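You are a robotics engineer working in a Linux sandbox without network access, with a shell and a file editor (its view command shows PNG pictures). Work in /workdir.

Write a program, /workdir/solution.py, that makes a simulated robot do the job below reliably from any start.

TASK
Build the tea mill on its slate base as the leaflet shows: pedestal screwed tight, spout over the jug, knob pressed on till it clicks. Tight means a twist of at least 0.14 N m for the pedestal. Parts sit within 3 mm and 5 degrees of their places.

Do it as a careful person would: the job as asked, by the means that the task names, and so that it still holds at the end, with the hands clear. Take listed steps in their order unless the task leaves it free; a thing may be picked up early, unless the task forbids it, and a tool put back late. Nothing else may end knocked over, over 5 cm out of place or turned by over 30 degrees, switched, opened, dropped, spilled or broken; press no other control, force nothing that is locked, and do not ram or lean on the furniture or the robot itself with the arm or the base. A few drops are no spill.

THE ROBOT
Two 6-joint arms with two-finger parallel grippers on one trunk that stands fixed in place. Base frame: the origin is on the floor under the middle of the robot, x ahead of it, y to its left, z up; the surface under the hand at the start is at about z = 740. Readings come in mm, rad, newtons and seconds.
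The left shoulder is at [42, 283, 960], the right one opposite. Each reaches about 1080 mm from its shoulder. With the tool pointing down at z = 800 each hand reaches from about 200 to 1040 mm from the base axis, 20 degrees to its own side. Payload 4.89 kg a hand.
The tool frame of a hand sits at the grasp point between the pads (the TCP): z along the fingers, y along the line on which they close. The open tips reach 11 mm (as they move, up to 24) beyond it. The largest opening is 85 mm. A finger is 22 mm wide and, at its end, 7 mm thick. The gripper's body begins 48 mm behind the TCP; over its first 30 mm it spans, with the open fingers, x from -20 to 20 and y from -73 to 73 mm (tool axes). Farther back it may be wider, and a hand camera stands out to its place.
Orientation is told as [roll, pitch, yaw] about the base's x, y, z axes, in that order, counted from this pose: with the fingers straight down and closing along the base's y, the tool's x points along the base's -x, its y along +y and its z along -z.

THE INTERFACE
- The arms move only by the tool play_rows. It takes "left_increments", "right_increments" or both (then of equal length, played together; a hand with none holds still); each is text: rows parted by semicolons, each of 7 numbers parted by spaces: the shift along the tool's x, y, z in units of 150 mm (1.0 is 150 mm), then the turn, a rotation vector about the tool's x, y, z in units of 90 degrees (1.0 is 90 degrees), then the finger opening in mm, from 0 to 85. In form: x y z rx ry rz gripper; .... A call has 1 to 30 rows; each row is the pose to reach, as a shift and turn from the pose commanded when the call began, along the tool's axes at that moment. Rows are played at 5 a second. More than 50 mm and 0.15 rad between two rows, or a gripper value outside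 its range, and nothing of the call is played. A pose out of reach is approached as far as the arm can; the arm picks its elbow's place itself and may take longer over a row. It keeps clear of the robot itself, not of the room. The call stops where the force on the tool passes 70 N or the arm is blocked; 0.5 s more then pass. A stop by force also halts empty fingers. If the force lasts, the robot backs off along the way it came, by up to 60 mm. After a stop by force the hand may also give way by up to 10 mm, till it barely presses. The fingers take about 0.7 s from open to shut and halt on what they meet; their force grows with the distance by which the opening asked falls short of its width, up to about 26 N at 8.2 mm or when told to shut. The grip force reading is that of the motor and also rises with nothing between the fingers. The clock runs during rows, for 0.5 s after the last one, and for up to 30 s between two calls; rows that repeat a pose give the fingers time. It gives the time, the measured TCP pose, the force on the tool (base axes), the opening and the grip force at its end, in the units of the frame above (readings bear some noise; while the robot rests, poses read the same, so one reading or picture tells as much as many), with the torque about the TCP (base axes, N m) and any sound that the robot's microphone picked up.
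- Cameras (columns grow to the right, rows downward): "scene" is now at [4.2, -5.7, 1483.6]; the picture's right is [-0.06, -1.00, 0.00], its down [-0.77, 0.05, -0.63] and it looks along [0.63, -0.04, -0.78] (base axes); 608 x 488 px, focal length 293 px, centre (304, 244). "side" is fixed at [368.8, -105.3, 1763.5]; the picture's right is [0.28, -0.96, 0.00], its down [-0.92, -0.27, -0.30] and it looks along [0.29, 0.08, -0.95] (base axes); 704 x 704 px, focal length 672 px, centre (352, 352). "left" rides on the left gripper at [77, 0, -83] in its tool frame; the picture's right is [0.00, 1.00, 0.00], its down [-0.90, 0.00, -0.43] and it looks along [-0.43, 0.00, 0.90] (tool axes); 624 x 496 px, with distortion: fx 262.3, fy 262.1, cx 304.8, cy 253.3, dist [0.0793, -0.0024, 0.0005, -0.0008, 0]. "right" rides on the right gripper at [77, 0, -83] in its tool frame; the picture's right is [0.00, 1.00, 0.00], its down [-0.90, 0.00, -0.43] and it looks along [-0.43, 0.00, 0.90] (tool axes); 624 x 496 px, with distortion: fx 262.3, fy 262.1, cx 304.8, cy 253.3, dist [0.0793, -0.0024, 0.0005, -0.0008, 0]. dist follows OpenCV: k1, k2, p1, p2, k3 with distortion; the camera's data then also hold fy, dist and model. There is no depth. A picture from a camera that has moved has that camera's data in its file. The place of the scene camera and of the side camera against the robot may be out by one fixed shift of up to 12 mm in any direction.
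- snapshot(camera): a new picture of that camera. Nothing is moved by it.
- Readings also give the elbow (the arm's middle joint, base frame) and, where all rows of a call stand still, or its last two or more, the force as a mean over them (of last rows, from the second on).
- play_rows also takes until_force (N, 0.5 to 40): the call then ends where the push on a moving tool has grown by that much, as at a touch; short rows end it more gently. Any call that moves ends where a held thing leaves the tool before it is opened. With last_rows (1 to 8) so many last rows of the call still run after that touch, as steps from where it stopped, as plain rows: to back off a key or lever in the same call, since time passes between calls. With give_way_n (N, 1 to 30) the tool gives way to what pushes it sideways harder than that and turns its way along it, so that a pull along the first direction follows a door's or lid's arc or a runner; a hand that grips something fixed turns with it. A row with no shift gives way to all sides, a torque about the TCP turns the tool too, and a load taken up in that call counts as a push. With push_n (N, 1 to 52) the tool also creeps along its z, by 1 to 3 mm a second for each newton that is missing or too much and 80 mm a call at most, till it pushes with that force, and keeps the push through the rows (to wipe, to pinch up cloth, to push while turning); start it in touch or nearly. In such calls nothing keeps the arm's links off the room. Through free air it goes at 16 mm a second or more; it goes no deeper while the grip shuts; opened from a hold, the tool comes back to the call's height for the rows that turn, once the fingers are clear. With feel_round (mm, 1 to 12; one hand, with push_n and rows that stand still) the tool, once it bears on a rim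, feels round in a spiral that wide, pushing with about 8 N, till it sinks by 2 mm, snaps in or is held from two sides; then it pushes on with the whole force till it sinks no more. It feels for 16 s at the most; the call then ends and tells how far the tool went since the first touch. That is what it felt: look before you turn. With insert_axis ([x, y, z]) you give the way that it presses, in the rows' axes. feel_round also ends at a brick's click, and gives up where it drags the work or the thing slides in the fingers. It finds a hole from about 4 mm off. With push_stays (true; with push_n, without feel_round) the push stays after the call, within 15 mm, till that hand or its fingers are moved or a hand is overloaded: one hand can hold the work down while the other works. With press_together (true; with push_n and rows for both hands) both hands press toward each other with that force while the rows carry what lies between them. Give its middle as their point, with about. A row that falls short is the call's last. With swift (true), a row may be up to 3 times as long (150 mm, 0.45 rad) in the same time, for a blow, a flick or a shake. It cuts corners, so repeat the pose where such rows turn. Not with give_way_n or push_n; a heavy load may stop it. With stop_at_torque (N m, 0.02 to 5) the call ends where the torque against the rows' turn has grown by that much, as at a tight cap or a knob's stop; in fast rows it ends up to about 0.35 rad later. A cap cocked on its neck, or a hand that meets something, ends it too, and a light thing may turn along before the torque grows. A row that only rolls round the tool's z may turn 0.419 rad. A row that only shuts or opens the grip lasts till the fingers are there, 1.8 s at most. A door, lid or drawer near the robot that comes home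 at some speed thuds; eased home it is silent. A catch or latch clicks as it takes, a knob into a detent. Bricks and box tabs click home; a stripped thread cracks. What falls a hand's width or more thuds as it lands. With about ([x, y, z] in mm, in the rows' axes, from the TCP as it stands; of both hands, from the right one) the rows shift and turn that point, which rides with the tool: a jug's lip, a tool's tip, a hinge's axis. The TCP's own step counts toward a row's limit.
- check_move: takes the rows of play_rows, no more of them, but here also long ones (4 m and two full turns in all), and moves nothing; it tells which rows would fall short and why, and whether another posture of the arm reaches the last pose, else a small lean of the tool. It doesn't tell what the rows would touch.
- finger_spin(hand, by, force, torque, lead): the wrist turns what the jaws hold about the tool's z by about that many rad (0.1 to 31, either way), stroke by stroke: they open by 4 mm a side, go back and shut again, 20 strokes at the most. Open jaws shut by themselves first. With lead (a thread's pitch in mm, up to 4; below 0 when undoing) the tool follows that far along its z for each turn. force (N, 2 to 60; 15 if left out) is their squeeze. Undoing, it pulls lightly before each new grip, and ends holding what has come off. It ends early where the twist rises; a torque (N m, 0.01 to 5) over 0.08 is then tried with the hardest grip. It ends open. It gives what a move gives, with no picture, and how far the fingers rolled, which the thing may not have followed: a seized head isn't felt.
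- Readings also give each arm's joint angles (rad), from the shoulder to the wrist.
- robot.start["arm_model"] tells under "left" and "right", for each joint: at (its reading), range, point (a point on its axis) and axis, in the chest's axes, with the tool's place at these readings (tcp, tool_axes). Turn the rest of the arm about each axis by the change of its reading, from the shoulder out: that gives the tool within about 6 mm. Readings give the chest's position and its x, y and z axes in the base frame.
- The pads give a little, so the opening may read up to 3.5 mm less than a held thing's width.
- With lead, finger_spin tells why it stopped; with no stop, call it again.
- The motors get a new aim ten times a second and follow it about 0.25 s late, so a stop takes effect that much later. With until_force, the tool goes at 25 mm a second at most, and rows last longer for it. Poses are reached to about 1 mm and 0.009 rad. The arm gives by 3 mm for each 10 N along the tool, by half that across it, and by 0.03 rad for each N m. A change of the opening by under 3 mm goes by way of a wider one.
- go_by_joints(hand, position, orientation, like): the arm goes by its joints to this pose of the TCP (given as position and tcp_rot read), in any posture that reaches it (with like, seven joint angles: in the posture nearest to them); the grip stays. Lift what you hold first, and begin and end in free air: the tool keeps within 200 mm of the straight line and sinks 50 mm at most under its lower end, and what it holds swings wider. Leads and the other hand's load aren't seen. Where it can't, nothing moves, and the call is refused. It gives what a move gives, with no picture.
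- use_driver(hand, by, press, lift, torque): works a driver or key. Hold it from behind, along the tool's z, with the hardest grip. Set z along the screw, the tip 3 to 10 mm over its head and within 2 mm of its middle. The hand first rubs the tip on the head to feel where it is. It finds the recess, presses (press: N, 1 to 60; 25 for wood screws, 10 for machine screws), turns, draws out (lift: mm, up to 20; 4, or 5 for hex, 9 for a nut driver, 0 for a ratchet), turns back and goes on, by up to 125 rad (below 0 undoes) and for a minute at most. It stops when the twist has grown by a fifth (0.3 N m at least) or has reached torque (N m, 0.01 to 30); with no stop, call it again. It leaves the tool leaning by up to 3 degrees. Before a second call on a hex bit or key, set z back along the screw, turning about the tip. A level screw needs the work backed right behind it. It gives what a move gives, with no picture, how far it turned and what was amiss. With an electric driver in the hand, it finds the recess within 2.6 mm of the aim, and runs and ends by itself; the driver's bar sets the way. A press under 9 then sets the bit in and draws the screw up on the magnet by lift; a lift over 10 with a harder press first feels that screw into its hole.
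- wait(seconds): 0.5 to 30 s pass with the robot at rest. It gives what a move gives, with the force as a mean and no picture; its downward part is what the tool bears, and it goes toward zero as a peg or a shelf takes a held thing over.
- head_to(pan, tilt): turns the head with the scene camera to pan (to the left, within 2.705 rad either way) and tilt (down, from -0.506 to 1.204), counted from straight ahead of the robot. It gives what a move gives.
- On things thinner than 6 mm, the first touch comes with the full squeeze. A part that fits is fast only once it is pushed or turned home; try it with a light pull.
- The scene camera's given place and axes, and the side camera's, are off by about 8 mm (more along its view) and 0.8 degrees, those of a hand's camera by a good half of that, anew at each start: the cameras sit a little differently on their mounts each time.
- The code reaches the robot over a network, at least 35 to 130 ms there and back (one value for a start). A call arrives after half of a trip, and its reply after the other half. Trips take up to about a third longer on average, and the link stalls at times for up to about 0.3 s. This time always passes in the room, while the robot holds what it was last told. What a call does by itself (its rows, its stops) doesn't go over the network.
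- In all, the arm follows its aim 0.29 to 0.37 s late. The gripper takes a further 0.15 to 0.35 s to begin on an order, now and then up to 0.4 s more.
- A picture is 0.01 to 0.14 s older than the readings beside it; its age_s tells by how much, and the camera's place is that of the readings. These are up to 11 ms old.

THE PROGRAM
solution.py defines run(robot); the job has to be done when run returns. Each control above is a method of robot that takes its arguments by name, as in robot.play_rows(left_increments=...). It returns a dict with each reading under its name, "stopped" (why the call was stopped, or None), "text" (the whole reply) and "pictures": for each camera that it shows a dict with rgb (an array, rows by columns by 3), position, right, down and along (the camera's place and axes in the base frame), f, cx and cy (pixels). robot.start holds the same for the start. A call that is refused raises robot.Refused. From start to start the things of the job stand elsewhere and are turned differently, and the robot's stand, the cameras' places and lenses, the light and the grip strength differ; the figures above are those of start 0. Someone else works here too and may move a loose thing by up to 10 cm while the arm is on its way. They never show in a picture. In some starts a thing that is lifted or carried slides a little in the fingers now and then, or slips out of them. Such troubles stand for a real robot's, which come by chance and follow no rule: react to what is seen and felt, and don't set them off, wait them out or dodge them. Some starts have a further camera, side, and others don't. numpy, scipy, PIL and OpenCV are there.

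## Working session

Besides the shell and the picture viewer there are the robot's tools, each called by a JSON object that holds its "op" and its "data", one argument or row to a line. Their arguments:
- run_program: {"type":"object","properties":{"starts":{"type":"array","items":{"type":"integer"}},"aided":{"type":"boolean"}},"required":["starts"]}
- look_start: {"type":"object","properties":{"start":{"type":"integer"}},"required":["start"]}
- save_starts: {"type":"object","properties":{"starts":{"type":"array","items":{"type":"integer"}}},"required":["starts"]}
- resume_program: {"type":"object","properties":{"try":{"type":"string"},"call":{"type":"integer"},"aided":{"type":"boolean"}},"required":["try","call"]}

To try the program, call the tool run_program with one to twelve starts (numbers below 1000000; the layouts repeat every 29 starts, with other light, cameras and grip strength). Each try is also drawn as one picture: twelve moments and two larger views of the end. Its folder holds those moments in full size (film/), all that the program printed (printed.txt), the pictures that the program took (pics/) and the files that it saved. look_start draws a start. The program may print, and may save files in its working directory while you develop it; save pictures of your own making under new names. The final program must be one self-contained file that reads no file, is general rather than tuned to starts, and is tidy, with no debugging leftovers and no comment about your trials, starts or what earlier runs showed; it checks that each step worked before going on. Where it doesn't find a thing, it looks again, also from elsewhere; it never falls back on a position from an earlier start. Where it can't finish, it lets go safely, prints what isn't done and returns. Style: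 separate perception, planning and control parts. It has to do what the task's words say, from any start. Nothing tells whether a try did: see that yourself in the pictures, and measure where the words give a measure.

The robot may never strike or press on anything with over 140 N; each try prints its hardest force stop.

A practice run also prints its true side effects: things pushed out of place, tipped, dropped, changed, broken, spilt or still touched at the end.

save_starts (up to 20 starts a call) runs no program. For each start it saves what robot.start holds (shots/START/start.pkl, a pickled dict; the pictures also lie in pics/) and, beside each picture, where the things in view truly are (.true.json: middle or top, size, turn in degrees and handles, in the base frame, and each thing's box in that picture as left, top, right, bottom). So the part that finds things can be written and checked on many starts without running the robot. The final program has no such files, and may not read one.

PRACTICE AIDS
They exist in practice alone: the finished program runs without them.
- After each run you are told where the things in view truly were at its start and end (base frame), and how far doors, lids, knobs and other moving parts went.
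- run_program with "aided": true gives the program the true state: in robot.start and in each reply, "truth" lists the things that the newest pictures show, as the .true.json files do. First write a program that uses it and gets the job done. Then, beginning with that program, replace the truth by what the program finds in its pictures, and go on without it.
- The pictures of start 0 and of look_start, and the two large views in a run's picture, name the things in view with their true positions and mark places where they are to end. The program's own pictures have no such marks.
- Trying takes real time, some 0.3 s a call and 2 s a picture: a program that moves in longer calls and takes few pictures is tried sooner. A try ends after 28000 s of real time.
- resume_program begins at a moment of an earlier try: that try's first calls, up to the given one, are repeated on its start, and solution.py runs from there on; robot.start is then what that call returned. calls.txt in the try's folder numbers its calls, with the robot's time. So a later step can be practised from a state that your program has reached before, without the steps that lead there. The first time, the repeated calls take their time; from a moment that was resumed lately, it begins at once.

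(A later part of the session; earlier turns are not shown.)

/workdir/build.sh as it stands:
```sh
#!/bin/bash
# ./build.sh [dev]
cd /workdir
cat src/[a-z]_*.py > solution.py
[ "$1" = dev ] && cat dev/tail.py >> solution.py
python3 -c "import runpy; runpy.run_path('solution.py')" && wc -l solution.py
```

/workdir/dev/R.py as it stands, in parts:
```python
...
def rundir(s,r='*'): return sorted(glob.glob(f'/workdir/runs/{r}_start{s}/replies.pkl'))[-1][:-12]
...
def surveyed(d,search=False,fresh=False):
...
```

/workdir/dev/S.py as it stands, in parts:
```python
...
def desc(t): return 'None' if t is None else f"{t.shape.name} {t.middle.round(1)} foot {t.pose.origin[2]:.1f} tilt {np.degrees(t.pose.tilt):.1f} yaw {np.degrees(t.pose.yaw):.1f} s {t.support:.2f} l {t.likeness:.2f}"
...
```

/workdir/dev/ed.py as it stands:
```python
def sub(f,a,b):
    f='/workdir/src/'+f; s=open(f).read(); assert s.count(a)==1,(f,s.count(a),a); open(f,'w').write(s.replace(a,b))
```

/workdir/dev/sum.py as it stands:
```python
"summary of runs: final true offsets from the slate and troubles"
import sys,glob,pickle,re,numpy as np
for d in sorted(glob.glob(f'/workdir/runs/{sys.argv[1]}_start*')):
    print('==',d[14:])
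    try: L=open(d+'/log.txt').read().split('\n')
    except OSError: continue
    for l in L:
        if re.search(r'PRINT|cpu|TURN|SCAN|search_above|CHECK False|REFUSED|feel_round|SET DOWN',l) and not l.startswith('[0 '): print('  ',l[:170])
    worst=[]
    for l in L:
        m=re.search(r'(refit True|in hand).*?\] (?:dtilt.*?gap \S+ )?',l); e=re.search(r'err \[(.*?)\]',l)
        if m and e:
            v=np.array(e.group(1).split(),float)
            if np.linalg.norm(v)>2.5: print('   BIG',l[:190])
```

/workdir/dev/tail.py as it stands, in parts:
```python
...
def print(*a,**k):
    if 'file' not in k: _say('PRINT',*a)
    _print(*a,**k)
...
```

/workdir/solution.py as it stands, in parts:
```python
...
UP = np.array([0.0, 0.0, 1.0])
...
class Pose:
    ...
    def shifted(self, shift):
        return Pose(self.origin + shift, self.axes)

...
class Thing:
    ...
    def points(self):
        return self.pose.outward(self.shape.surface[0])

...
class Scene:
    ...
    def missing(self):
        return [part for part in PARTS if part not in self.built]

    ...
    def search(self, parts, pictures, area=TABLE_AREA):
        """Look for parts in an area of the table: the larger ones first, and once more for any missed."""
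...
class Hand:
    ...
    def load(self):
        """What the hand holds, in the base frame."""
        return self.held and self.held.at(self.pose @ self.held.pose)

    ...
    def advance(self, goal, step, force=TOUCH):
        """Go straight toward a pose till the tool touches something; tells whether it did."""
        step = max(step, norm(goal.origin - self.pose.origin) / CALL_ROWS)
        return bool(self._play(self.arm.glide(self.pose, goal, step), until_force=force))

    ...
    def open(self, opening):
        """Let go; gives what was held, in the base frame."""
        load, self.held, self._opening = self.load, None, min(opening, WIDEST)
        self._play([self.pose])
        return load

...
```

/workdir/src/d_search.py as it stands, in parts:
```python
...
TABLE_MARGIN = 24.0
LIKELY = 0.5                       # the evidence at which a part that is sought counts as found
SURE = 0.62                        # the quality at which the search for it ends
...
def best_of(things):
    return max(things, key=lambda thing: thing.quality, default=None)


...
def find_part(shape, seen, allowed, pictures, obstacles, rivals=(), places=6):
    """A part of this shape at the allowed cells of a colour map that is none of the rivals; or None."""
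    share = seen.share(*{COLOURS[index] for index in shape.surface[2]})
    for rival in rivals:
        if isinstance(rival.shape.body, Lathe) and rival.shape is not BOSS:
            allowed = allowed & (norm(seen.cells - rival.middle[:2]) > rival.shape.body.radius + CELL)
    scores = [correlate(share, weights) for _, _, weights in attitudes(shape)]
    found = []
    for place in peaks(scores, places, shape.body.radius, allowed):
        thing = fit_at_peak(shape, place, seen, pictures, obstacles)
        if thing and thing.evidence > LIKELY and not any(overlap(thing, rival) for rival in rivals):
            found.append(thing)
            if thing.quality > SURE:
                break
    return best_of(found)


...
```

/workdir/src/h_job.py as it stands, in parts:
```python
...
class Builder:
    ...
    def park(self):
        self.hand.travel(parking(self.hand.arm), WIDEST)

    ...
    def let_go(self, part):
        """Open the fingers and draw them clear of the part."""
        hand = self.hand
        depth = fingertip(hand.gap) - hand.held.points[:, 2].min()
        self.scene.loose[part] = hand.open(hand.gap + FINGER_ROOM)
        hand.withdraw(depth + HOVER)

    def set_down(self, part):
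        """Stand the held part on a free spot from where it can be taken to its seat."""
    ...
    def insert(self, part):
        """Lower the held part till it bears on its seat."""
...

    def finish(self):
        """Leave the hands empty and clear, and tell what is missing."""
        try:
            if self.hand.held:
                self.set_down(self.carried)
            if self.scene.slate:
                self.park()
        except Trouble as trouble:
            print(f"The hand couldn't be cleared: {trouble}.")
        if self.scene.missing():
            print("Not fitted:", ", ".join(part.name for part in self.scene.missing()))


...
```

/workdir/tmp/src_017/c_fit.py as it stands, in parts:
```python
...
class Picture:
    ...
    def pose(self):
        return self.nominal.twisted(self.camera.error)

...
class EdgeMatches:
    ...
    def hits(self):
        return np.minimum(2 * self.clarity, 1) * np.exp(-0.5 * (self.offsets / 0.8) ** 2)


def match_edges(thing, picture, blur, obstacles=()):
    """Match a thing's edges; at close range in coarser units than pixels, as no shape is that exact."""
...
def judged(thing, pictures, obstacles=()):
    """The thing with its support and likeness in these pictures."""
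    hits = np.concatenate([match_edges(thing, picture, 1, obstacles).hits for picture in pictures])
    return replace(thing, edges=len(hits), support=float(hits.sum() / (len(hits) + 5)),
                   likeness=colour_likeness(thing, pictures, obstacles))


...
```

```bash
cd /workdir; export OMP_NUM_THREADS=1; cat tmp/f0.txt tmp/f1.txt | grep -A3 -E "start(96|97|98|104|105|106|108|109|95|99)"; pkill -f t33.py; python3 - <<'E'
import sys; sys.path.insert(0,'dev')
from ed import sub
sub('d_search.py','LIKELY = 0.5 ','LIKELY = 0.53')
sub('d_search.py','''    return best_of(found)
''','''    return max(found, key=lambda thing: thing.evidence, default=None)
''')
E
cat > dev/t34.py <<'E'
from R import *
d=rundir(108,'017'); sc,cams=surveyed(d,search=True,fresh=True)
print(sc.wall)
for p,t in sc.loose.items(): print(p.name,desc(t),t.edges)
E
python3 dev/t34.py; sed -i "s/_desc(s.loose.get(p)))\n_wrap(Scene,'lose'//" dev/tail.py; ./build.sh dev
```

```text
982.0
spout dish spout dish [ 491.7 -357.7  763.7] foot 748.2 tilt 0.0 yaw 178.5 s 0.79 l 0.97 1297
pot pot [412.2 334.4 769. ] foot 740.2 tilt 0.0 yaw 0.0 s 0.83 l 0.83 506
jug jug [ 673.7 -230.   776.2] foot 748.2 tilt 0.0 yaw -0.0 s 0.93 l 0.90 514
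strainer strainer [336.9 227.5 755.6] foot 740.2 tilt 0.0 yaw -0.3 s 0.69 l 0.78 263
pedestal pedestal [758.5 319.1 772.2] foot 740.2 tilt 0.0 yaw -0.0 s 0.79 l 0.91 484
cup 1 cup [ 647.7 -427.6  758.2] foot 740.2 tilt 0.0 yaw 0.0 s 0.85 l 0.94 425
cup 2 cup [652.  -82.5 758.2] foot 740.2 tilt 0.0 yaw 0.0 s 0.84 l 0.91 454
lid lid [598.4 403.1 751.2] foot 740.2 tilt 0.0 yaw -0.0 s 0.77 l 0.98 389
seal ring seal ring [514.6 318.5 751.5] foot 747.8 tilt 21.8 yaw -0.0 s 0.74 l 0.99 325
knob knob [308.6 -60.8 750.2] foot 740.2 tilt 0.0 yaw 0.0 s 0.78 l 0.67 82
valve core valve core [632.7 172.2 761.2] foot 748.2 tilt 0.0 yaw 0.4 s 0.81 l 0.66 148
2296 solution.py
```

{"op": "run_program", "data": {
  "starts": [108,110,111,112,113,114,115,116],
  "aided": true
}}

```text
start 108: the program ran to its end; ended at 1030 s after 425 calls; force stops 0; side effects: none; picture: runs/018_start108/film.png
truly, at the start (base frame, mm): slate base middle [529.0, -32.0, 756.0], turned -91.0 degrees; spout dish middle [481.0, -357.0, 763.0], turned 179.0 degrees; blue seal ring middle [515.0, 318.0, 751.0], turned 10.0 degrees; valve core middle [633.0, 172.0, 761.0], turned 2.0 degrees; brewing pot middle [412.0, 334.0, 769.0], turned -59.0 degrees; steel strainer middle [337.0, 227.0, 755.0], turned 61.0 degrees; brewing pot lid middle [599.0, 403.0, 751.0], turned 55.0 degrees; serving jug middle [674.0, -230.0, 776.0], turned -71.0 degrees; sipping cup middle [652.0, -82.0, 758.0], turned -92.0 degrees; sipping cup middle [647.0, -427.0, 758.0], turned 69.0 degrees; pedestal middle [759.0, 319.0, 772.0], turned -38.0 degrees; wooden knob middle [309.0, -60.0, 750.0], turned 169.0 degrees; mill ware board middle [581.0, -282.0, 744.0], turned -87.0 degrees; mill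 parts board middle [580.0, 220.0, 750.0], turned -90.0 degrees; tea mill leaflet middle [851.0, -89.0, 873.0], turned -95.0 degrees
truly, at the end (base frame, mm): slate base middle [529.0, -32.0, 756.0], turned -91.0 degrees; spout dish middle [542.0, 33.0, 832.0], turned -91.0 degrees; blue seal ring middle [543.0, 44.0, 833.0], turned -32.0 degrees; valve core middle [543.0, 44.0, 849.0], turned -13.0 degrees; brewing pot middle [542.0, 44.0, 866.0], turned -89.0 degrees; steel strainer middle [542.0, 43.0, 889.0], turned 47.0 degrees; brewing pot lid middle [542.0, 43.0, 909.0], turned 11.0 degrees; serving jug middle [542.0, -35.0, 784.0], turned -85.0 degrees; sipping cup middle [490.0, -119.0, 774.0], turned -78.0 degrees; sipping cup middle [564.0, -121.0, 774.0], turned 99.0 degrees; pedestal middle [542.0, 43.0, 792.0], turned -62.0 degrees; wooden knob middle [542.0, 43.0, 922.0], turned 168.0 degrees
lid: it isn't where it was
The tea mill is built.

start 110: the program ran to its end; ended at 1228 s after 444 calls; force stops 0; side effects: none; picture: runs/018_start110/film.png
truly, at the start (base frame, mm): slate base middle [616.0, 17.0, 756.0], turned 0.0 degrees; spout dish middle [538.0, -229.0, 758.0], turned -153.0 degrees; blue seal ring middle [482.0, 431.0, 744.0], turned 81.0 degrees; valve core middle [592.0, 273.0, 761.0], turned -40.0 degrees; brewing pot middle [716.0, 405.0, 769.0], turned 15.0 degrees; steel strainer middle [427.0, 299.0, 755.0], turned 58.0 degrees; brewing pot lid middle [764.0, 277.0, 759.0], turned -90.0 degrees; serving jug middle [868.0, -356.0, 768.0], turned -163.0 degrees; sipping cup middle [705.0, -96.0, 761.0], turned 175.0 degrees; sipping cup middle [663.0, -384.0, 758.0], turned 114.0 degrees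; pedestal middle [856.0, 298.0, 772.0], turned -80.0 degrees; wooden knob middle [793.0, -236.0, 758.0], turned 107.0 degrees; mill parts board middle [680.0, 270.0, 750.0], turned -90.0 degrees; mill ware board middle [680.0, -230.0, 744.0], turned -90.0 degrees
truly, at the end (base frame, mm): slate base middle [615.0, 17.0, 756.0], turned 0.0 degrees; spout dish middle [552.0, 29.0, 832.0], turned 0.0 degrees; blue seal ring middle [541.0, 28.0, 833.0], turned 35.0 degrees; valve core middle [541.0, 29.0, 849.0], turned -176.0 degrees; brewing pot middle [541.0, 28.0, 866.0], turned -15.0 degrees; steel strainer middle [540.0, 29.0, 889.0], turned -158.0 degrees; brewing pot lid middle [541.0, 29.0, 909.0], turned -120.0 degrees; serving jug middle [619.0, 28.0, 784.0], turned -103.0 degrees; sipping cup middle [703.0, -20.0, 774.0], turned 120.0 degrees; sipping cup middle [703.0, 53.0, 774.0], turned 158.0 degrees; pedestal middle [540.0, 29.0, 792.0], turned -104.0 degrees; wooden knob middle [541.0, 29.0, 922.0], turned 137.0 degrees
valve core: it isn't where it was
strainer: it slipped out of the fingers
The tea mill is built.

start 111: the program ran to its end; ended at 964 s after 359 calls; force stops 0; side effects: none; picture: runs/018_start111/film.png
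truly, at the start (base frame, mm): slate base middle [535.0, 20.0, 756.0], turned -90.0 degrees; spout dish middle [531.0, -272.0, 763.0], turned 102.0 degrees; blue seal ring middle [659.0, 243.0, 752.0], turned 75.0 degrees; valve core middle [632.0, 373.0, 753.0], turned -165.0 degrees; brewing pot middle [435.0, 288.0, 773.0], turned 81.0 degrees; steel strainer middle [706.0, -36.0, 755.0], turned 160.0 degrees; brewing pot lid middle [404.0, 196.0, 751.0], turned 101.0 degrees; serving jug middle [373.0, 41.0, 768.0], turned 62.0 degrees; sipping cup middle [637.0, -218.0, 766.0], turned -156.0 degrees; sipping cup middle [657.0, -325.0, 766.0], turned 39.0 degrees; pedestal middle [650.0, 157.0, 776.0], turned -175.0 degrees; wooden knob middle [685.0, 103.0, 750.0], turned -27.0 degrees; mill ware board middle [586.0, -238.0, 744.0], turned -90.0 degrees; mill parts board middle [580.0, 270.0, 750.0], turned -90.0 degrees
truly, at the end (base frame, mm): slate base middle [535.0, 20.0, 756.0], turned -90.0 degrees; spout dish middle [546.0, 84.0, 832.0], turned -90.0 degrees; blue seal ring middle [546.0, 95.0, 833.0], turned 59.0 degrees; valve core middle [546.0, 94.0, 849.0], turned 165.0 degrees; brewing pot middle [547.0, 94.0, 866.0], turned 65.0 degrees; steel strainer middle [548.0, 94.0, 889.0], turned 161.0 degrees; brewing pot lid middle [547.0, 94.0, 909.0], turned 101.0 degrees; serving jug middle [547.0, 17.0, 784.0], turned 92.0 degrees; sipping cup middle [573.0, -68.0, 774.0], turned -155.0 degrees; sipping cup middle [498.0, -68.0, 774.0], turned 38.0 degrees; pedestal middle [547.0, 95.0, 792.0], turned -168.0 degrees; wooden knob middle [547.0, 94.0, 922.0], turned -27.0 degrees
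spout dish: it isn't where it was
The tea mill is built.

start 112: the program ran to its end; ended at 1141 s after 424 calls; force stops 0; side effects: none; picture: runs/018_start112/film.png
truly, at the start (base frame, mm): slate base middle [482.0, -42.0, 756.0], turned 157.0 degrees; spout dish middle [425.0, -254.0, 755.0], turned -89.0 degrees; blue seal ring middle [611.0, 214.0, 752.0], turned -10.0 degrees; valve core middle [692.0, 59.0, 753.0], turned 164.0 degrees; brewing pot middle [353.0, 172.0, 769.0], turned 116.0 degrees; steel strainer middle [717.0, -61.0, 755.0], turned -8.0 degrees; brewing pot lid middle [760.0, 310.0, 756.0], turned -116.0 degrees; serving jug middle [752.0, -419.0, 768.0], turned -136.0 degrees; sipping cup middle [667.0, -246.0, 766.0], turned -5.0 degrees; sipping cup middle [664.0, -325.0, 766.0], turned 135.0 degrees; pedestal middle [452.0, 145.0, 772.0], turned -49.0 degrees; wooden knob middle [578.0, -452.0, 750.0], turned 121.0 degrees; mill parts board middle [630.0, 220.0, 750.0], turned -90.0 degrees; mill ware board middle [630.0, -280.0, 744.0], turned -90.0 degrees; tea mill leaflet middle [872.0, 23.0, 873.0], turned -92.0 degrees
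truly, at the end (base frame, mm): slate base middle [482.0, -42.0, 756.0], turned 156.0 degrees; spout dish middle [535.0, -79.0, 832.0], turned 157.0 degrees; blue seal ring middle [545.0, -84.0, 833.0], turned -41.0 degrees; valve core middle [545.0, -83.0, 849.0], turned 149.0 degrees; brewing pot middle [546.0, -84.0, 866.0], turned 101.0 degrees; steel strainer middle [545.0, -83.0, 889.0], turned -115.0 degrees; brewing pot lid middle [545.0, -83.0, 909.0], turned -147.0 degrees; serving jug middle [475.0, -53.0, 784.0], turned -96.0 degrees; sipping cup middle [415.0, 27.0, 774.0], turned 55.0 degrees; sipping cup middle [386.0, -41.0, 774.0], turned -135.0 degrees; pedestal middle [546.0, -84.0, 792.0], turned -58.0 degrees; wooden knob middle [545.0, -83.0, 922.0], turned 166.0 degrees
spout dish: it isn't where it was
spout dish: it doesn't sit right
strainer: it slipped out of the fingers
The tea mill is built.

start 113: the program ran to its end; ended at 1046 s after 392 calls; force stops 0; side effects: none; picture: runs/018_start113/film.png
truly, at the start (base frame, mm): slate base middle [372.0, 20.0, 756.0], turned -10.0 degrees; spout dish middle [446.0, -303.0, 763.0], turned -125.0 degrees; blue seal ring middle [531.0, 340.0, 752.0], turned 157.0 degrees; valve core middle [561.0, 278.0, 761.0], turned -12.0 degrees; brewing pot middle [701.0, 424.0, 769.0], turned 45.0 degrees; steel strainer middle [665.0, 301.0, 763.0], turned -126.0 degrees; brewing pot lid middle [632.0, 90.0, 751.0], turned -179.0 degrees; serving jug middle [718.0, -405.0, 768.0], turned -159.0 degrees; sipping cup middle [637.0, -26.0, 758.0], turned 120.0 degrees; sipping cup middle [606.0, -286.0, 766.0], turned 74.0 degrees; pedestal middle [449.0, 204.0,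 777.0], turned -50.0 degrees; wooden knob middle [773.0, -224.0, 750.0], turned -91.0 degrees; mill parts board middle [571.0, 296.0, 750.0], turned -83.0 degrees; mill ware board middle [510.0, -268.0, 744.0], turned -107.0 degrees; tea mill leaflet middle [824.0, 102.0, 873.0], turned -91.0 degrees
truly, at the end (base frame, mm): slate base middle [372.0, 20.0, 756.0], turned -10.0 degrees; spout dish middle [312.0, 44.0, 832.0], turned -11.0 degrees; blue seal ring middle [301.0, 46.0, 833.0], turned 83.0 degrees; valve core middle [302.0, 46.0, 849.0], turned -42.0 degrees; brewing pot middle [301.0, 47.0, 866.0], turned -15.0 degrees; steel strainer middle [301.0, 46.0, 889.0], turned -171.0 degrees; brewing pot lid middle [301.0, 46.0, 909.0], turned -164.0 degrees; serving jug middle [379.0, 31.0, 784.0], turned -114.0 degrees; sipping cup middle [465.0, 41.0, 774.0], turned 105.0 degrees; sipping cup middle [452.0, -31.0, 774.0], turned 104.0 degrees; pedestal middle [301.0, 45.0, 792.0], turned -42.0 degrees; wooden knob middle [301.0, 46.0, 922.0], turned -93.0 degrees
knob: it didn't come fast
The tea mill is built.

start 114: the program ran to its end; ended at 1044 s after 404 calls; force stops 0; side effects: none; picture: runs/018_start114/film.png
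truly, at the start (base frame, mm): slate base middle [522.0, 23.0, 756.0], turned 178.0 degrees; spout dish middle [580.0, -285.0, 763.0], turned -2.0 degrees; blue seal ring middle [731.0, 139.0, 752.0], turned 0.0 degrees; valve core middle [817.0, 218.0, 753.0], turned -8.0 degrees; brewing pot middle [411.0, 194.0, 769.0], turned -151.0 degrees; steel strainer middle [540.0, 375.0, 755.0], turned -105.0 degrees; brewing pot lid middle [875.0, 301.0, 751.0], turned 161.0 degrees; serving jug middle [677.0, -206.0, 776.0], turned -87.0 degrees; sipping cup middle [656.0, -119.0, 758.0], turned -51.0 degrees; sipping cup middle [604.0, -411.0, 762.0], turned -179.0 degrees; pedestal middle [505.0, -145.0, 772.0], turned -101.0 degrees; wooden knob middle [744.0, -428.0, 750.0], turned -103.0 degrees; mill ware board middle [680.0, -280.0, 744.0], turned -90.0 degrees; mill parts board middle [680.0, 220.0, 750.0], turned -90.0 degrees
truly, at the end (base frame, mm): slate base middle [522.0, 23.0, 756.0], turned 178.0 degrees; spout dish middle [585.0, 7.0, 832.0], turned 177.0 degrees; blue seal ring middle [596.0, 6.0, 833.0], turned -15.0 degrees; valve core middle [596.0, 7.0, 849.0], turned -23.0 degrees; brewing pot middle [595.0, 7.0, 866.0], turned -166.0 degrees; steel strainer middle [596.0, 8.0, 889.0], turned -135.0 degrees; brewing pot lid middle [596.0, 9.0, 909.0], turned 131.0 degrees; serving jug middle [518.0, 11.0, 784.0], turned 16.0 degrees; sipping cup middle [432.0, -11.0, 774.0], turned -35.0 degrees; sipping cup middle [436.0, 63.0, 774.0], turned -166.0 degrees; pedestal middle [596.0, 8.0, 792.0], turned -80.0 degrees; wooden knob middle [596.0, 9.0, 922.0], turned -58.0 degrees
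cup 1: it isn't where it was
The tea mill is built.

start 115: the program ran to its end; ended at 1013 s after 370 calls; force stops 0; side effects: none; picture: runs/018_start115/film.png
truly, at the start (base frame, mm): slate base middle [569.0, -31.0, 756.0], turned -89.0 degrees; spout dish middle [445.0, -356.0, 755.0], turned 59.0 degrees; blue seal ring middle [595.0, 304.0, 752.0], turned 45.0 degrees; valve core middle [717.0, -38.0, 753.0], turned -53.0 degrees; brewing pot middle [413.0, 146.0, 769.0], turned 37.0 degrees; steel strainer middle [757.0, 44.0, 755.0], turned -113.0 degrees; brewing pot lid middle [736.0, 246.0, 759.0], turned -163.0 degrees; serving jug middle [647.0, -385.0, 776.0], turned 51.0 degrees; sipping cup middle [591.0, -273.0, 766.0], turned -120.0 degrees; sipping cup middle [787.0, -268.0, 758.0], turned -179.0 degrees; pedestal middle [753.0, -127.0, 772.0], turned 69.0 degrees; wooden knob middle [390.0, -139.0, 750.0], turned 73.0 degrees; mill ware board middle [620.0, -310.0, 744.0], turned -91.0 degrees; mill parts board middle [627.0, 222.0, 750.0], turned -96.0 degrees; tea mill leaflet middle [922.0, -12.0, 873.0], turned -90.0 degrees
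truly, at the end (base frame, mm): slate base middle [569.0, -31.0, 756.0], turned -89.0 degrees; spout dish middle [580.0, 33.0, 832.0], turned -89.0 degrees; blue seal ring middle [580.0, 44.0, 833.0], turned 15.0 degrees; valve core middle [580.0, 44.0, 849.0], turned -55.0 degrees; brewing pot middle [580.0, 44.0, 866.0], turned 37.0 degrees; steel strainer middle [580.0, 45.0, 889.0], turned -112.0 degrees; brewing pot lid middle [579.0, 45.0, 909.0], turned -178.0 degrees; serving jug middle [581.0, -33.0, 784.0], turned 17.0 degrees; sipping cup middle [607.0, -117.0, 774.0], turned -75.0 degrees; sipping cup middle [533.0, -119.0, 774.0], turned -149.0 degrees; pedestal middle [580.0, 45.0, 792.0], turned 106.0 degrees; wooden knob middle [579.0, 45.0, 922.0], turned 53.0 degrees
strainer: it slipped out of the fingers
The tea mill is built.

start 116: the program ran to its end; ended at 1032 s after 380 calls; force stops 0; side effects: none; picture: runs/018_start116/film.png
truly, at the start (base frame, mm): slate base middle [585.0, -30.0, 756.0], turned -90.0 degrees; spout dish middle [534.0, -283.0, 763.0], turned -4.0 degrees; blue seal ring middle [789.0, 223.0, 744.0], turned 165.0 degrees; valve core middle [694.0, -16.0, 753.0], turned 131.0 degrees; brewing pot middle [676.0, 245.0, 777.0], turned 140.0 degrees; steel strainer middle [671.0, 338.0, 763.0], turned -105.0 degrees; brewing pot lid middle [788.0, 314.0, 751.0], turned -179.0 degrees; serving jug middle [525.0, -409.0, 768.0], turned 1.0 degrees; sipping cup middle [697.0, -246.0, 766.0], turned 170.0 degrees; sipping cup middle [808.0, -329.0, 758.0], turned -99.0 degrees; pedestal middle [436.0, -74.0, 772.0], turned 149.0 degrees; wooden knob middle [723.0, -110.0, 750.0], turned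 10.0 degrees; mill parts board middle [585.0, 272.0, 750.0], turned -95.0 degrees; mill ware board middle [620.0, -292.0, 744.0], turned -98.0 degrees; tea mill leaflet middle [890.0, -62.0, 873.0], turned -90.0 degrees
truly, at the end (base frame, mm): slate base middle [585.0, -30.0, 756.0], turned -90.0 degrees; spout dish middle [596.0, 35.0, 832.0], turned -90.0 degrees; blue seal ring middle [597.0, 45.0, 833.0], turned 150.0 degrees; valve core middle [597.0, 46.0, 849.0], turned 131.0 degrees; brewing pot middle [597.0, 46.0, 866.0], turned 126.0 degrees; steel strainer middle [597.0, 45.0, 889.0], turned -135.0 degrees; brewing pot lid middle [598.0, 46.0, 909.0], turned 151.0 degrees; serving jug middle [597.0, -34.0, 784.0], turned 16.0 degrees; sipping cup middle [548.0, -117.0, 774.0], turned 169.0 degrees; sipping cup middle [621.0, -117.0, 774.0], turned -67.0 degrees; pedestal middle [597.0, 45.0, 792.0], turned 156.0 degrees; wooden knob middle [598.0, 46.0, 922.0], turned 25.0 degrees
cup 1: it isn't where it was
The tea mill is built.
```

```bash
cd /workdir; python3 dev/sum.py 018; echo; grep -n "HANDLE knob" -A40 runs/018_start113/log.txt | cut -c1-250 | head -60
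```

```text
== 018_start108
   [345 832s] PRINT lid: it isn't where it was
   [423 1018s] PRINT The tea mill is built.
   [425 1030s] cpu 367 MB 331
== 018_start110
   [60 172s] SET DOWN cup 2
   [249 722s] PRINT valve core: it isn't where it was
   [274 841s] SET DOWN valve core
   [351 1000s] PRINT strainer: it slipped out of the fingers
   [443 1219s] PRINT The tea mill is built.
   [444 1228s] cpu 411 MB 331
== 018_start111
   [159 492s] PRINT spout dish: it isn't where it was
   [358 955s] PRINT The tea mill is built.
   [359 964s] cpu 360 MB 331
== 018_start112
   [161 518s] PRINT spout dish: it isn't where it was
   [204 629s]   CHECK False [0.27 0.57 6.31] spout dish [545.2 -83.  831.3] foot 815.9 tilt 0.7 yaw 150.1 s 0.79 l 0.94 | err [-0.3  0.5 -0.8] tilt 0 yaw 150.0
   [204 629s] PRINT spout dish: it doesn't sit right
   [323 904s] PRINT strainer: it slipped out of the fingers
   [422 1128s] PRINT The tea mill is built.
   [424 1141s] cpu 380 MB 326
== 018_start113
   [354 938s] PRINT knob: it didn't come fast
   [390 1032s] PRINT The tea mill is built.
   [392 1046s] cpu 356 MB 326
== 018_start114
   [59 166s] SET DOWN cup 2
   [140 452s] PRINT cup 1: it isn't where it was
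   [403 1035s] PRINT The tea mill is built.
   [404 1044s] cpu 341 MB 330
== 018_start115
   [274 766s] PRINT strainer: it slipped out of the fingers
   [368 1001s] PRINT The tea mill is built.
   [370 1013s] cpu 359 MB 340
== 018_start116
   [120 404s] PRINT cup 1: it isn't where it was
   [379 1022s] PRINT The tea mill is built.
   [380 1032s] cpu 342 MB 340

161:[319 869s] HANDLE knob
162-[326 891s]   refit True knob [ 773.5 -223.8  749.2] foot 739.2 tilt 0.0 yaw -0.1 s 0.83 l 0.72 | err [ 0.5  0.2 -0.8] tilt 0 yaw -91.0
163-[328 895s]   refit True knob [ 773.5 -224.   749.2] foot 739.2 tilt 0.0 yaw -0.1 s 0.84 l 0.76 | err [ 0.5  0.  -0.8] tilt 0 yaw -91.0
164-[336 906s]   held by right cost 0.54 gap 20.1 at [-0.01 -0.   27.42] axis [-0.  0. -1.]
165-[339 913s]   in hand [-0.28  0.72 -4.36] dtilt 0.3 gap 20.1 knob [302.8  46.2 957. ] foot 947.0 tilt 0.3 yaw -0.1 s 0.75 l 0.79 | err [ 0.8 -0.8 -1. ] tilt 0 yaw -91.0
166-[339 913s]   slate True [373.03  20.26 739.18] -10.58
167-[339 913s]   base lid [301.7  45.8 908.2] foot 897.2 tilt 0.0 yaw 15.0 s 0.76 l 0.97 | err [ 0.7 -0.2 -0.8] tilt 0 yaw -164.0
168-[344 921s]   aimed [300.72  45.79 934.24] off [-0.82  0.51 10.16]
169-[345 922s]     play_rows {'until_force': 4.0} stopped in row 5 (right hand): the force on the tool changed by as much as was asked; the commanded pose now l [] [301.0, 45.5, 936.1] F [0.2, -0.2, 1.5] gap 20.1
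170-[345 922s]   FASTEN foot off [ 0.17 -0.26  1.85]
171-[346 924s]     play_rows {'push_n': 8}  [] [301.1, 45.7, 936.0] F [0.0, -1.5, 8.0] gap 20.1
172-[347 926s]     play_rows {'push_n': 14}  [] [300.9, 45.9, 936.0] F [-0.2, -1.4, 12.1] gap 20.1
173-[348 927s]     play_rows {'push_n': 20}  [] [301.2, 46.1, 936.0] F [-1.4, -3.0, 19.3] gap 20.1
174-[354 938s]   slate True [373.15  20.15 739.18] -10.62
175-[354 938s]   base lid [301.2  46.1 908.2] foot 897.2 tilt 0.0 yaw 14.9 s 0.74 l 0.98 | err [ 0.2  0.1 -0.8] tilt 0 yaw -164.0
176-[354 938s]   CHECK True [0.29 2.81 0.26] knob [301.4  46.3 924. ] foot 914.0 tilt 0.3 yaw -0.1 s 0.84 l 0.70 | err [0.4 0.3 1. ] tilt 0 yaw -91.0
177-[354 938s] PRINT knob: it didn't come fast
178:[354 938s] HANDLE knob
179-[361 971s]   refit True knob [301.4  46.2 923.3] foot 913.3 tilt 0.0 yaw -0.1 s 0.86 l 0.64 | err [0.4 0.2 0.3] tilt 0 yaw -91.0
180-[363 976s]   refit True knob [301.5  46.1 923.9] foot 913.9 tilt 0.0 yaw -0.1 s 0.86 l 0.66 | err [0.5 0.1 0.9] tilt 0 yaw -91.0
181-[371 988s]   held by left cost 0.47 gap 20.0 at [-0.08  0.   28.53] axis [-0. -0. -1.]
182-[374 991s]   in hand [ 0.25 -0.5   0.  ] dtilt 0.0 gap 20.0 knob [301.6  45.7 951.2] foot 941.2 tilt 0.1 yaw -0.1 s 0.75 l 0.69 | err [ 0.6 -0.3  0.2] tilt 0 yaw -93.0
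183-[374 991s]   slate True [372.98  20.06 739.18] -10.62
184-[374 991s]   base lid [301.1  46.1 908.2] foot 897.2 tilt 0.0 yaw 14.9 s 0.77 l 0.98 | err [ 0.1  0.1 -0.8] tilt 0 yaw -164.0
185-[375 994s]   aimed [300.87  46.2  939.72] off [ 0.23 -0.1  10.38]
186-[376 996s]     play_rows {'until_force': 4.0} stopped in row 5 (left hand): the force on the tool changed by as much as was asked; the commanded pose now li ['heard: snap'] [301.1, 45.9, 940.9] F [0.3, -0.7, 1.1] gap 20.0
187-[376 996s]   FASTEN foot off [ 0.28 -0.36  1.18]
188-[382 1010s]   slate True [373.08  20.13 739.18] -10.66
189-[382 1010s]   base lid [301.7  45.6 908.2] foot 897.2 tilt 0.0 yaw 14.9 s 0.78 l 0.98 | err [ 0.7 -0.4 -0.8] tilt 0 yaw -164.0
190-[382 1010s]   CHECK True [0.42 1.91 0.54] knob [301.3  45.5 923.1] foot 913.1 tilt 0.5 yaw -0.2 s 0.83 l 0.71 | err [ 0.3 -0.5  1.1] tilt 0 yaw -93.0
191-[390 1032s]   slate True [372.84  20.18 739.18] -10.66
192-[390 1032s]   base jug [379.5  30.9 783.1] foot 755.2 tilt 0.0 yaw 45.2 s 0.91 l 0.86 | err [ 0.5 -0.1 -0.9] tilt 0 yaw -114.0
193-[390 1032s]   base cup [466.3  40.9 773.1] foot 755.2 tilt 0.0 yaw -15.2 s 0.90 l 0.85 | err [ 1.3 -0.1 -0.9] tilt 0 yaw 105.0
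194-[390 1032s]   base cup [452.8 -31.4 773.1] foot 755.2 tilt 0.0 yaw 29.9 s 0.91 l 0.86 | err [ 0.8 -0.4 -0.9] tilt 0 yaw 104.0
195-[390 1032s]   recheck missing []
196-[390 1032s]   spout error 0.6 spout dish [301.6  45.9 830.6] foot 815.2 tilt 0.0 yaw -11.2 s 0.77 l 0.88 | err [ 0.4 -0.3 -1.4] tilt 0 yaw -11.0
197-[390 1032s] PRINT The tea mill is built.
198-[392 1046s] cpu 356 MB 326
```

```bash
cd /workdir; grep -n "HANDLE spout" -A45 runs/018_start112/log.txt | cut -c1-250 | head -70; grep -H "leaflet" runs/018*/log.txt | cut -c1-100
```

```text
71:[154 491s] HANDLE spout dish
72-[159 511s]   refit True spout dish [ 424.9 -242.7  754.7] foot 739.3 tilt 0.0 yaw -89.3 s 0.77 l 0.81 | err [ 0.   0.3 -0.3] tilt 0 yaw -89.0
73-[161 518s]   LOSE spout dish [ 424.88 -242.67  754.73]
74-[161 518s]   refit False None
75-[161 518s] PRINT spout dish: it isn't where it was
76-[161 518s] LOOK ROUND spout dish
77-[171 548s]   slate True [481.59 -41.64 739.29] 156.29
78-[171 548s] search
79-      spout dish: spout dish [ 449.8 -304.   754.7] foot 739.3 tilt 0.0 yaw -81.3 s 0.70 l 0.94 | err [ 0.5  0.1 -0.3] tilt 0 yaw -85.0
80-[171 548s]   base jug [475.5 -52.  783.2] foot 755.3 tilt 0.0 yaw 44.8 s 0.82 l 0.87 | err [ 0.5  1.  -0.8] tilt 0 yaw -96.0
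81-[171 548s]   recheck missing ['spout dish', 'seal ring', 'valve core', 'pot', 'strainer', 'lid', 'knob']
82:[171 548s] HANDLE spout dish
83-[176 572s]   refit True spout dish [ 449.7 -304.2  754.7] foot 739.3 tilt 0.0 yaw -84.6 s 0.76 l 0.94 | err [-0.3 -0.1 -0.3] tilt 0 yaw -85.0
84-[178 580s]   refit True spout dish [ 449.7 -304.1  754.7] foot 739.3 tilt 0.0 yaw -84.6 s 0.76 l 0.94 | err [-0.3 -0.1 -0.3] tilt 0 yaw -85.0
85-[188 596s]   held by right cost 0.32 gap 20.1 at [-0.29 -0.   38.62] axis [ 0.  0. -1.]
86-[192 608s]   in hand [3.31 0.19 0.24] dtilt 9.9 gap 20.1 spout dish [545.6 -82.1 860.8] foot 845.5 tilt 9.8 yaw 158.7 s 0.77 l 0.90 | err [-0.5 -1.2  0. ] tilt 10 yaw 151.0
87-[192 608s]   slate True [481.08 -41.91 739.29] 156.41
88-[192 608s]   base pedestal [545.9 -83.2 791.3] foot 759.3 tilt 0.0 yaw 156.5 s 0.74 l 0.93 | err [-0.1  0.8 -0.7] tilt 0 yaw -58.0
89-[194 612s]   in hand [ 0.3  -0.14 -0.02] dtilt 0.5 gap 20.1 spout dish [545.6 -83.3 860.3] foot 844.9 tilt 0.4 yaw 155.1 s 0.79 l 0.86 | err [-0.4 -0.7  0.3] tilt 1 yaw 149.0
90-[194 612s]   slate True [481.21 -41.84 739.29] 156.38
91-[194 612s]   base pedestal [545.6 -83.1 791.3] foot 759.3 tilt 0.0 yaw 156.5 s 0.70 l 0.94 | err [-0.4  0.9 -0.7] tilt 0 yaw -58.0
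92-[198 618s]   aimed [548.77 -82.78 854.11] off [ 0.13 -0.32 10.79]
93-[199 620s]     play_rows {'until_force': 4.0} stopped in row 5 (right hand): the force on the tool changed by as much as was asked; the commanded pose now l [] [549.2, -82.9, 855.6] F [0.6, 0.2, 0.8] gap 20.1
94-[199 620s]   FASTEN foot off [0.24 0.09 1.5 ]
95-[204 629s]   slate True [481.34 -42.24 739.29] 156.42
96-[204 629s]   base pedestal [545.5 -83.2 791.3] foot 759.3 tilt 0.0 yaw 156.5 s 0.72 l 0.87 | err [-0.5  0.8 -0.7] tilt 0 yaw -58.0
97-[204 629s]   CHECK False [0.27 0.57 6.31] spout dish [545.2 -83.  831.3] foot 815.9 tilt 0.7 yaw 150.1 s 0.79 l 0.94 | err [-0.3  0.5 -0.8] tilt 0 yaw 150.0
98-[204 629s] PRINT spout dish: it doesn't sit right
99:[204 629s] HANDLE spout dish
100-[209 649s]   refit True spout dish [545.2 -83.  831.2] foot 815.8 tilt 0.0 yaw 150.0 s 0.77 l 0.80 | err [-0.3  0.5 -0.8] tilt 0 yaw 150.0
101-[211 656s]   refit True spout dish [545.3 -83.  831.1] foot 815.6 tilt 0.0 yaw 149.9 s 0.76 l 0.86 | err [-0.2  0.5 -0.9] tilt 0 yaw 150.0
102-[219 670s]   held by right cost 0.46 gap 19.7 at [ 0.62 -0.   38.89] axis [ 0.  0. -1.]
103-[222 672s]   in hand [-0.05  0.48 -0.  ] dtilt 0.3 gap 19.7 spout dish [546.5 -83.2 861.2] foot 845.7 tilt 0.2 yaw 155.7 s 0.81 l 0.95 | err [0.5 0.3 0.1] tilt 0 yaw 156.0
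104-[222 672s]   slate True [481.13 -42.4  739.29] 156.43
105-[222 672s]   base pedestal [545.7 -83.2 791.3] foot 759.3 tilt 0.0 yaw 156.5 s 0.75 l 0.92 | err [-0.3  0.8 -0.7] tilt 0 yaw -58.0
106-[226 678s]   aimed [544.88 -83.99 854.18] off [ 0.22 -0.41 11.32]
107-[227 680s]     play_rows {'until_force': 4.0} stopped in row 6 (right hand): the force on the tool changed by as much as was asked; the commanded pose now l [] [544.6, -84.2, 854.8] F [-0.8, 0.6, 0.7] gap 19.7
108-[227 680s]   FASTEN foot off [-0.17 -0.04  0.63]
109-[232 686s]   slate True [480.78 -42.41 739.29] 156.45
110-[232 686s]   base pedestal [545.3 -83.5 791.3] foot 759.3 tilt 0.0 yaw 156.5 s 0.48 l 0.12 | err [-0.7  0.5 -0.7] tilt 0 yaw -58.0
111-[232 686s]   CHECK True [0.23 0.9  0.38] spout dish [544.8 -83.4 831.6] foot 816.2 tilt 0.2 yaw 156.8 s 0.75 l 0.98 | err [-0.3 -0.1 -0.4] tilt 0 yaw 157.0
112-[232 686s] HANDLE seal ring
113-[237 706s]   refit True seal ring [611.  214.4 751.3] foot 747.3 tilt 0.0 yaw 0.0 s 0.80 l 0.98 | err [ 0.   0.4 -0.7] tilt 0 yaw -10.0
114-[239 711s]   refit True seal ring [610.9 214.4 751.3] foot 747.3 tilt 0.0 yaw 0.0 s 0.81 l 0.98 | err [-0.1  0.4 -0.7] tilt 0 yaw -10.0
115-[245 722s]   held by left cost 1.01 gap 39.2 at [-0.41  0.   23.92] axis [ 0. -0. -1.]
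116-[248 728s]   in hand [0.03 0.23 0.01] dtilt 0.0 gap 39.2 seal ring [543.1 -83.5 872.4] foot 868.4 tilt 0.2 yaw -30.1 s 0.79 l 0.99 | err [ 0.1  0.5 -0.6] tilt 0 yaw -41.0
117-[248 728s]   slate True [480.75 -42.43 739.29] 156.33
118-[248 728s]   base spout dish [544.6 -83.7 830.7] foot 815.3 tilt 0.0 yaw 157.2 s 0.74 l 0.90 | err [-0.5 -0.4 -1.3] tilt 0 yaw 157.0
119-[250 733s]   aimed [544.65 -84.03 852.21] off [-0.25  0.23 20.89]
120-[251 736s]     play_rows {'until_force': 4.0} stopped in row 9 (left hand): the force on the tool changed by as much as was asked; the commanded pose now li [] [544.5, -84.2, 852.3] F [0.0, -1.0, 1.5] gap 39.2
121-[251 736s]   FASTEN foot off [-0.12 -0.22  0.09]
122-[257 745s]   slate True [480.87 -42.24 739.29] 156.42
123-[257 745s]   base spout dish [544.8 -83.4 830.7] foot 815.3 tilt 0.0 yaw 157.3 s 0.73 l 0.94 | err [-0.3 -0.2 -1.3] tilt 0 yaw 157.0
124-[257 745s]   CHECK True [ 0.7  -0.13  0.73] seal ring [544.8 -84.  832.2] foot 828.2 tilt 0.7 yaw -30.1 s 0.82 l 0.98 | err [-0.2 -0.  -0.8] tilt 0 yaw -41.0
125-[257 745s] HANDLE valve core
126-[263 768s]   refit True valve core [692.   59.5 752.3] foot 739.3 tilt 0.0 yaw -0.0 s 0.79 l 0.97 | err [-0.   0.5 -0.7] tilt 0 yaw 164.0
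127-[265 772s]   refit True valve core [692.1  59.3 752.3] foot 739.3 tilt 0.0 yaw -0.0 s 0.81 l 0.96 | err [ 0.1  0.3 -0.7] tilt 0 yaw 164.0
128-[270 780s]   held by left cost 0.13 gap 15.9 at [ 0.17  0.   37.82] axis [-0.01 -0.   -1.  ]
129-[273 786s]   in hand [0.15 0.37 0.  ] dtilt 0.1 gap 15.9 valve core [545.5 -84.5 881.1] foot 868.1 tilt 0.1 yaw -15.0 s 0.61 l 0.89 | err [ 0.5 -0.5 -0.9] tilt 0 yaw 149.0
130-[273 786s]   slate True [481.32 -42.22 739.29] 156.28
131-[273 786s]   base spout dish [545.  -83.5 830.7] foot 815.3 tilt 0.0 yaw 157.4 s 0.70 l 0.63 | err [-0.1 -0.3 -1.3] tilt 0 yaw 157.0
132-[274 790s]   aimed [545.06 -83.   873.11] off [-0.16  0.1  14.09]
133-[275 792s]     play_rows {'until_force': 4.0} stopped in row 7 (left hand): the force on the tool changed by as much as was asked; the commanded pose now li [] [544.9, -83.0, 873.2] F [-0.2, 1.1, 0.7] gap 15.9
134-[275 792s]   FASTEN foot off [-0.09  0.29  0.09]
135-[281 803s]   slate True [481.19 -42.21 739.29] 156.42
136-[281 803s]   base spout dish [544.9 -83.4 830.7] foot 815.3 tilt 0.0 yaw 157.0 s 0.72 l 0.82 | err [-0.3 -0.1 -1.3] tilt 0 yaw 157.0
137-[281 803s]   CHECK True [ 0.61 -0.95  1.52] valve core [545.2 -82.9 847.3] foot 834.3 tilt 1.5 yaw -15.0 s 0.81 l 0.93 | err [ 0.2  0.1 -1.7] tilt 0 yaw 149.0
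138-[281 803s] HANDLE pot
139-[286 822s]   refit True pot [353.4 172.  768.1] foot 739.3 tilt 0.0 yaw 0.0 s 0.77 l 0.82 | err [ 0.4  0.  -0.9] tilt 0 yaw 116.0
140-[288 827s]   refit True pot [353.3 172.  768.1] foot 739.3 tilt 0.0 yaw 0.0 s 0.80 l 0.81 | err [ 0.3 -0.  -0.9] tilt 0 yaw 116.0
runs/018_start108/log.txt:[45 96s] table 740.44 boards 2 leaflet True slate base [531.1 -45.7 752.9]
runs/018_start110/log.txt:[45 101s] table 739.57 boards 2 leaflet True slate base [629.6  18.9 752. 
runs/018_start111/log.txt:[45 94s] table 739.78 boards 2 leaflet True slate base [537.    6.3 752.2]
runs/018_start112/log.txt:[45 98s] table 739.28 boards 2 leaflet True slate base [468.9 -38.3 751.7]
runs/018_start113/log.txt:[45 95s] table 739.18 boards 2 leaflet True slate base [386.3  19.3 751.6]
runs/018_start114/log.txt:[45 97s] table 739.33 boards 2 leaflet True slate base [508.4  21.6 751.8]
runs/018_start115/log.txt:[45 97s] table 740.32 boards 2 leaflet True slate base [571.9 -44.1 752.7]
runs/018_start116/log.txt:[45 102s] table 740.72 boards 2 leaflet True slate base [587.1 -43.3 753.1
```

```bash
cd /workdir; python3 - <<'E'
import sys; sys.path.insert(0,'dev')
from ed import sub
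sub('c_fit.py','''    hits = np.concatenate([match_edges(thing, picture, 1, obstacles).hits for picture in pictures])
    return replace(thing, edges=len(hits), support=float(hits.sum() / (len(hits) + 5)),
''','''    hits = [hit for picture in pictures for hit in match_edges(thing, picture, 1, obstacles).hits.tolist()]
    return replace(thing, edges=len(hits), support=sum(hits) / (len(hits) + 5),
''')
sub('h_job.py','''    def finish(self):
        """Leave the hands empty and clear, and tell what is missing."""
        try:
            if self.hand.held:
                self.set_down(self.carried)
            if self.scene.slate:
                self.park()
        except Trouble as trouble:
            print(f"The hand couldn't be cleared: {trouble}.")
        if self.scene.missing():
''','''    def empty_hand(self):
        """Set down what is held: on a free spot, or failing that on whatever lies below it."""
        hand = self.hand
        try:
            if hand.held:
                self.set_down(self.carried)
        finally:
            if hand.held:
                hand.advance(hand.pose.shifted(UP * (self.scene.table - hand.load.points[:, 2].min() - 5)), 5)
                self.let_go(self.carried)

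    def finish(self):
        """Leave the hands empty and clear, and tell what is missing."""
        for action in (self.empty_hand, self.park) if self.scene.slate else ():
            try:
                action()
            except Trouble as trouble:
                print(f"While clearing the hand: {trouble}.")
        if self.scene.missing():
''')
E
./build.sh; python3 - <<'E'
import ast,re,collections
s=open('/workdir/solution.py').read()
L=s.split('\n')
print('long',[(i+1,len(l)) for i,l in enumerate(L) if len(l)>120]); print('trail',[i+1 for i,l in enumerate(L) if l!=l.rstrip()]); print(repr(s[-60:]))
t=ast.parse(s); defs=set()
for n in ast.walk(t):
    if isinstance(n,(ast.FunctionDef,ast.ClassDef)): defs.add(n.name)
    elif isinstance(n,ast.Name) and isinstance(n.ctx,ast.Store): defs.add(n.id)
    elif isinstance(n,ast.Attribute) and isinstance(n.ctx,ast.Store): defs.add(n.attr)
    elif isinstance(n,ast.alias): defs.add((n.asname or n.name))
use=collections.Counter()
for n in ast.walk(t):
    if isinstance(n,ast.Name) and isinstance(n.ctx,ast.Load): use[n.id]+=1
    elif isinstance(n,ast.Attribute) and isinstance(n.ctx,ast.Load): use[n.attr]+=1
print('unused',[d for d in defs if not use[d]])
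for f in ast.walk(t):
    if isinstance(f,ast.FunctionDef):
        loads={n.id for n in ast.walk(f) if isinstance(n,ast.Name) and isinstance(n.ctx,ast.Load)}
        st={n.id for n in ast.walk(f) if isinstance(n,ast.Name) and isinstance(n.ctx,ast.Store)}|{a.arg for a in f.args.args}
        u=st-loads-{'_','self'}
        if u: print(f.name,u)
        if f.end_lineno-f.lineno>35: print('long fn',f.name,f.end_lineno-f.lineno)
print([l for l in L if re.search(r'\b(trial|start \d|layout|debug|TODO|earlier|practice)\b',l)])
E
```

```text
2220 solution.py
long []
trail []
'\'t done: {trouble}.")\n    finally:\n        builder.finish()\n'
unused ['__init__', 'run', '_', '__matmul__']
[]
```

```bash
cd /workdir; ./build.sh dev
```

```text
2305 solution.py
```

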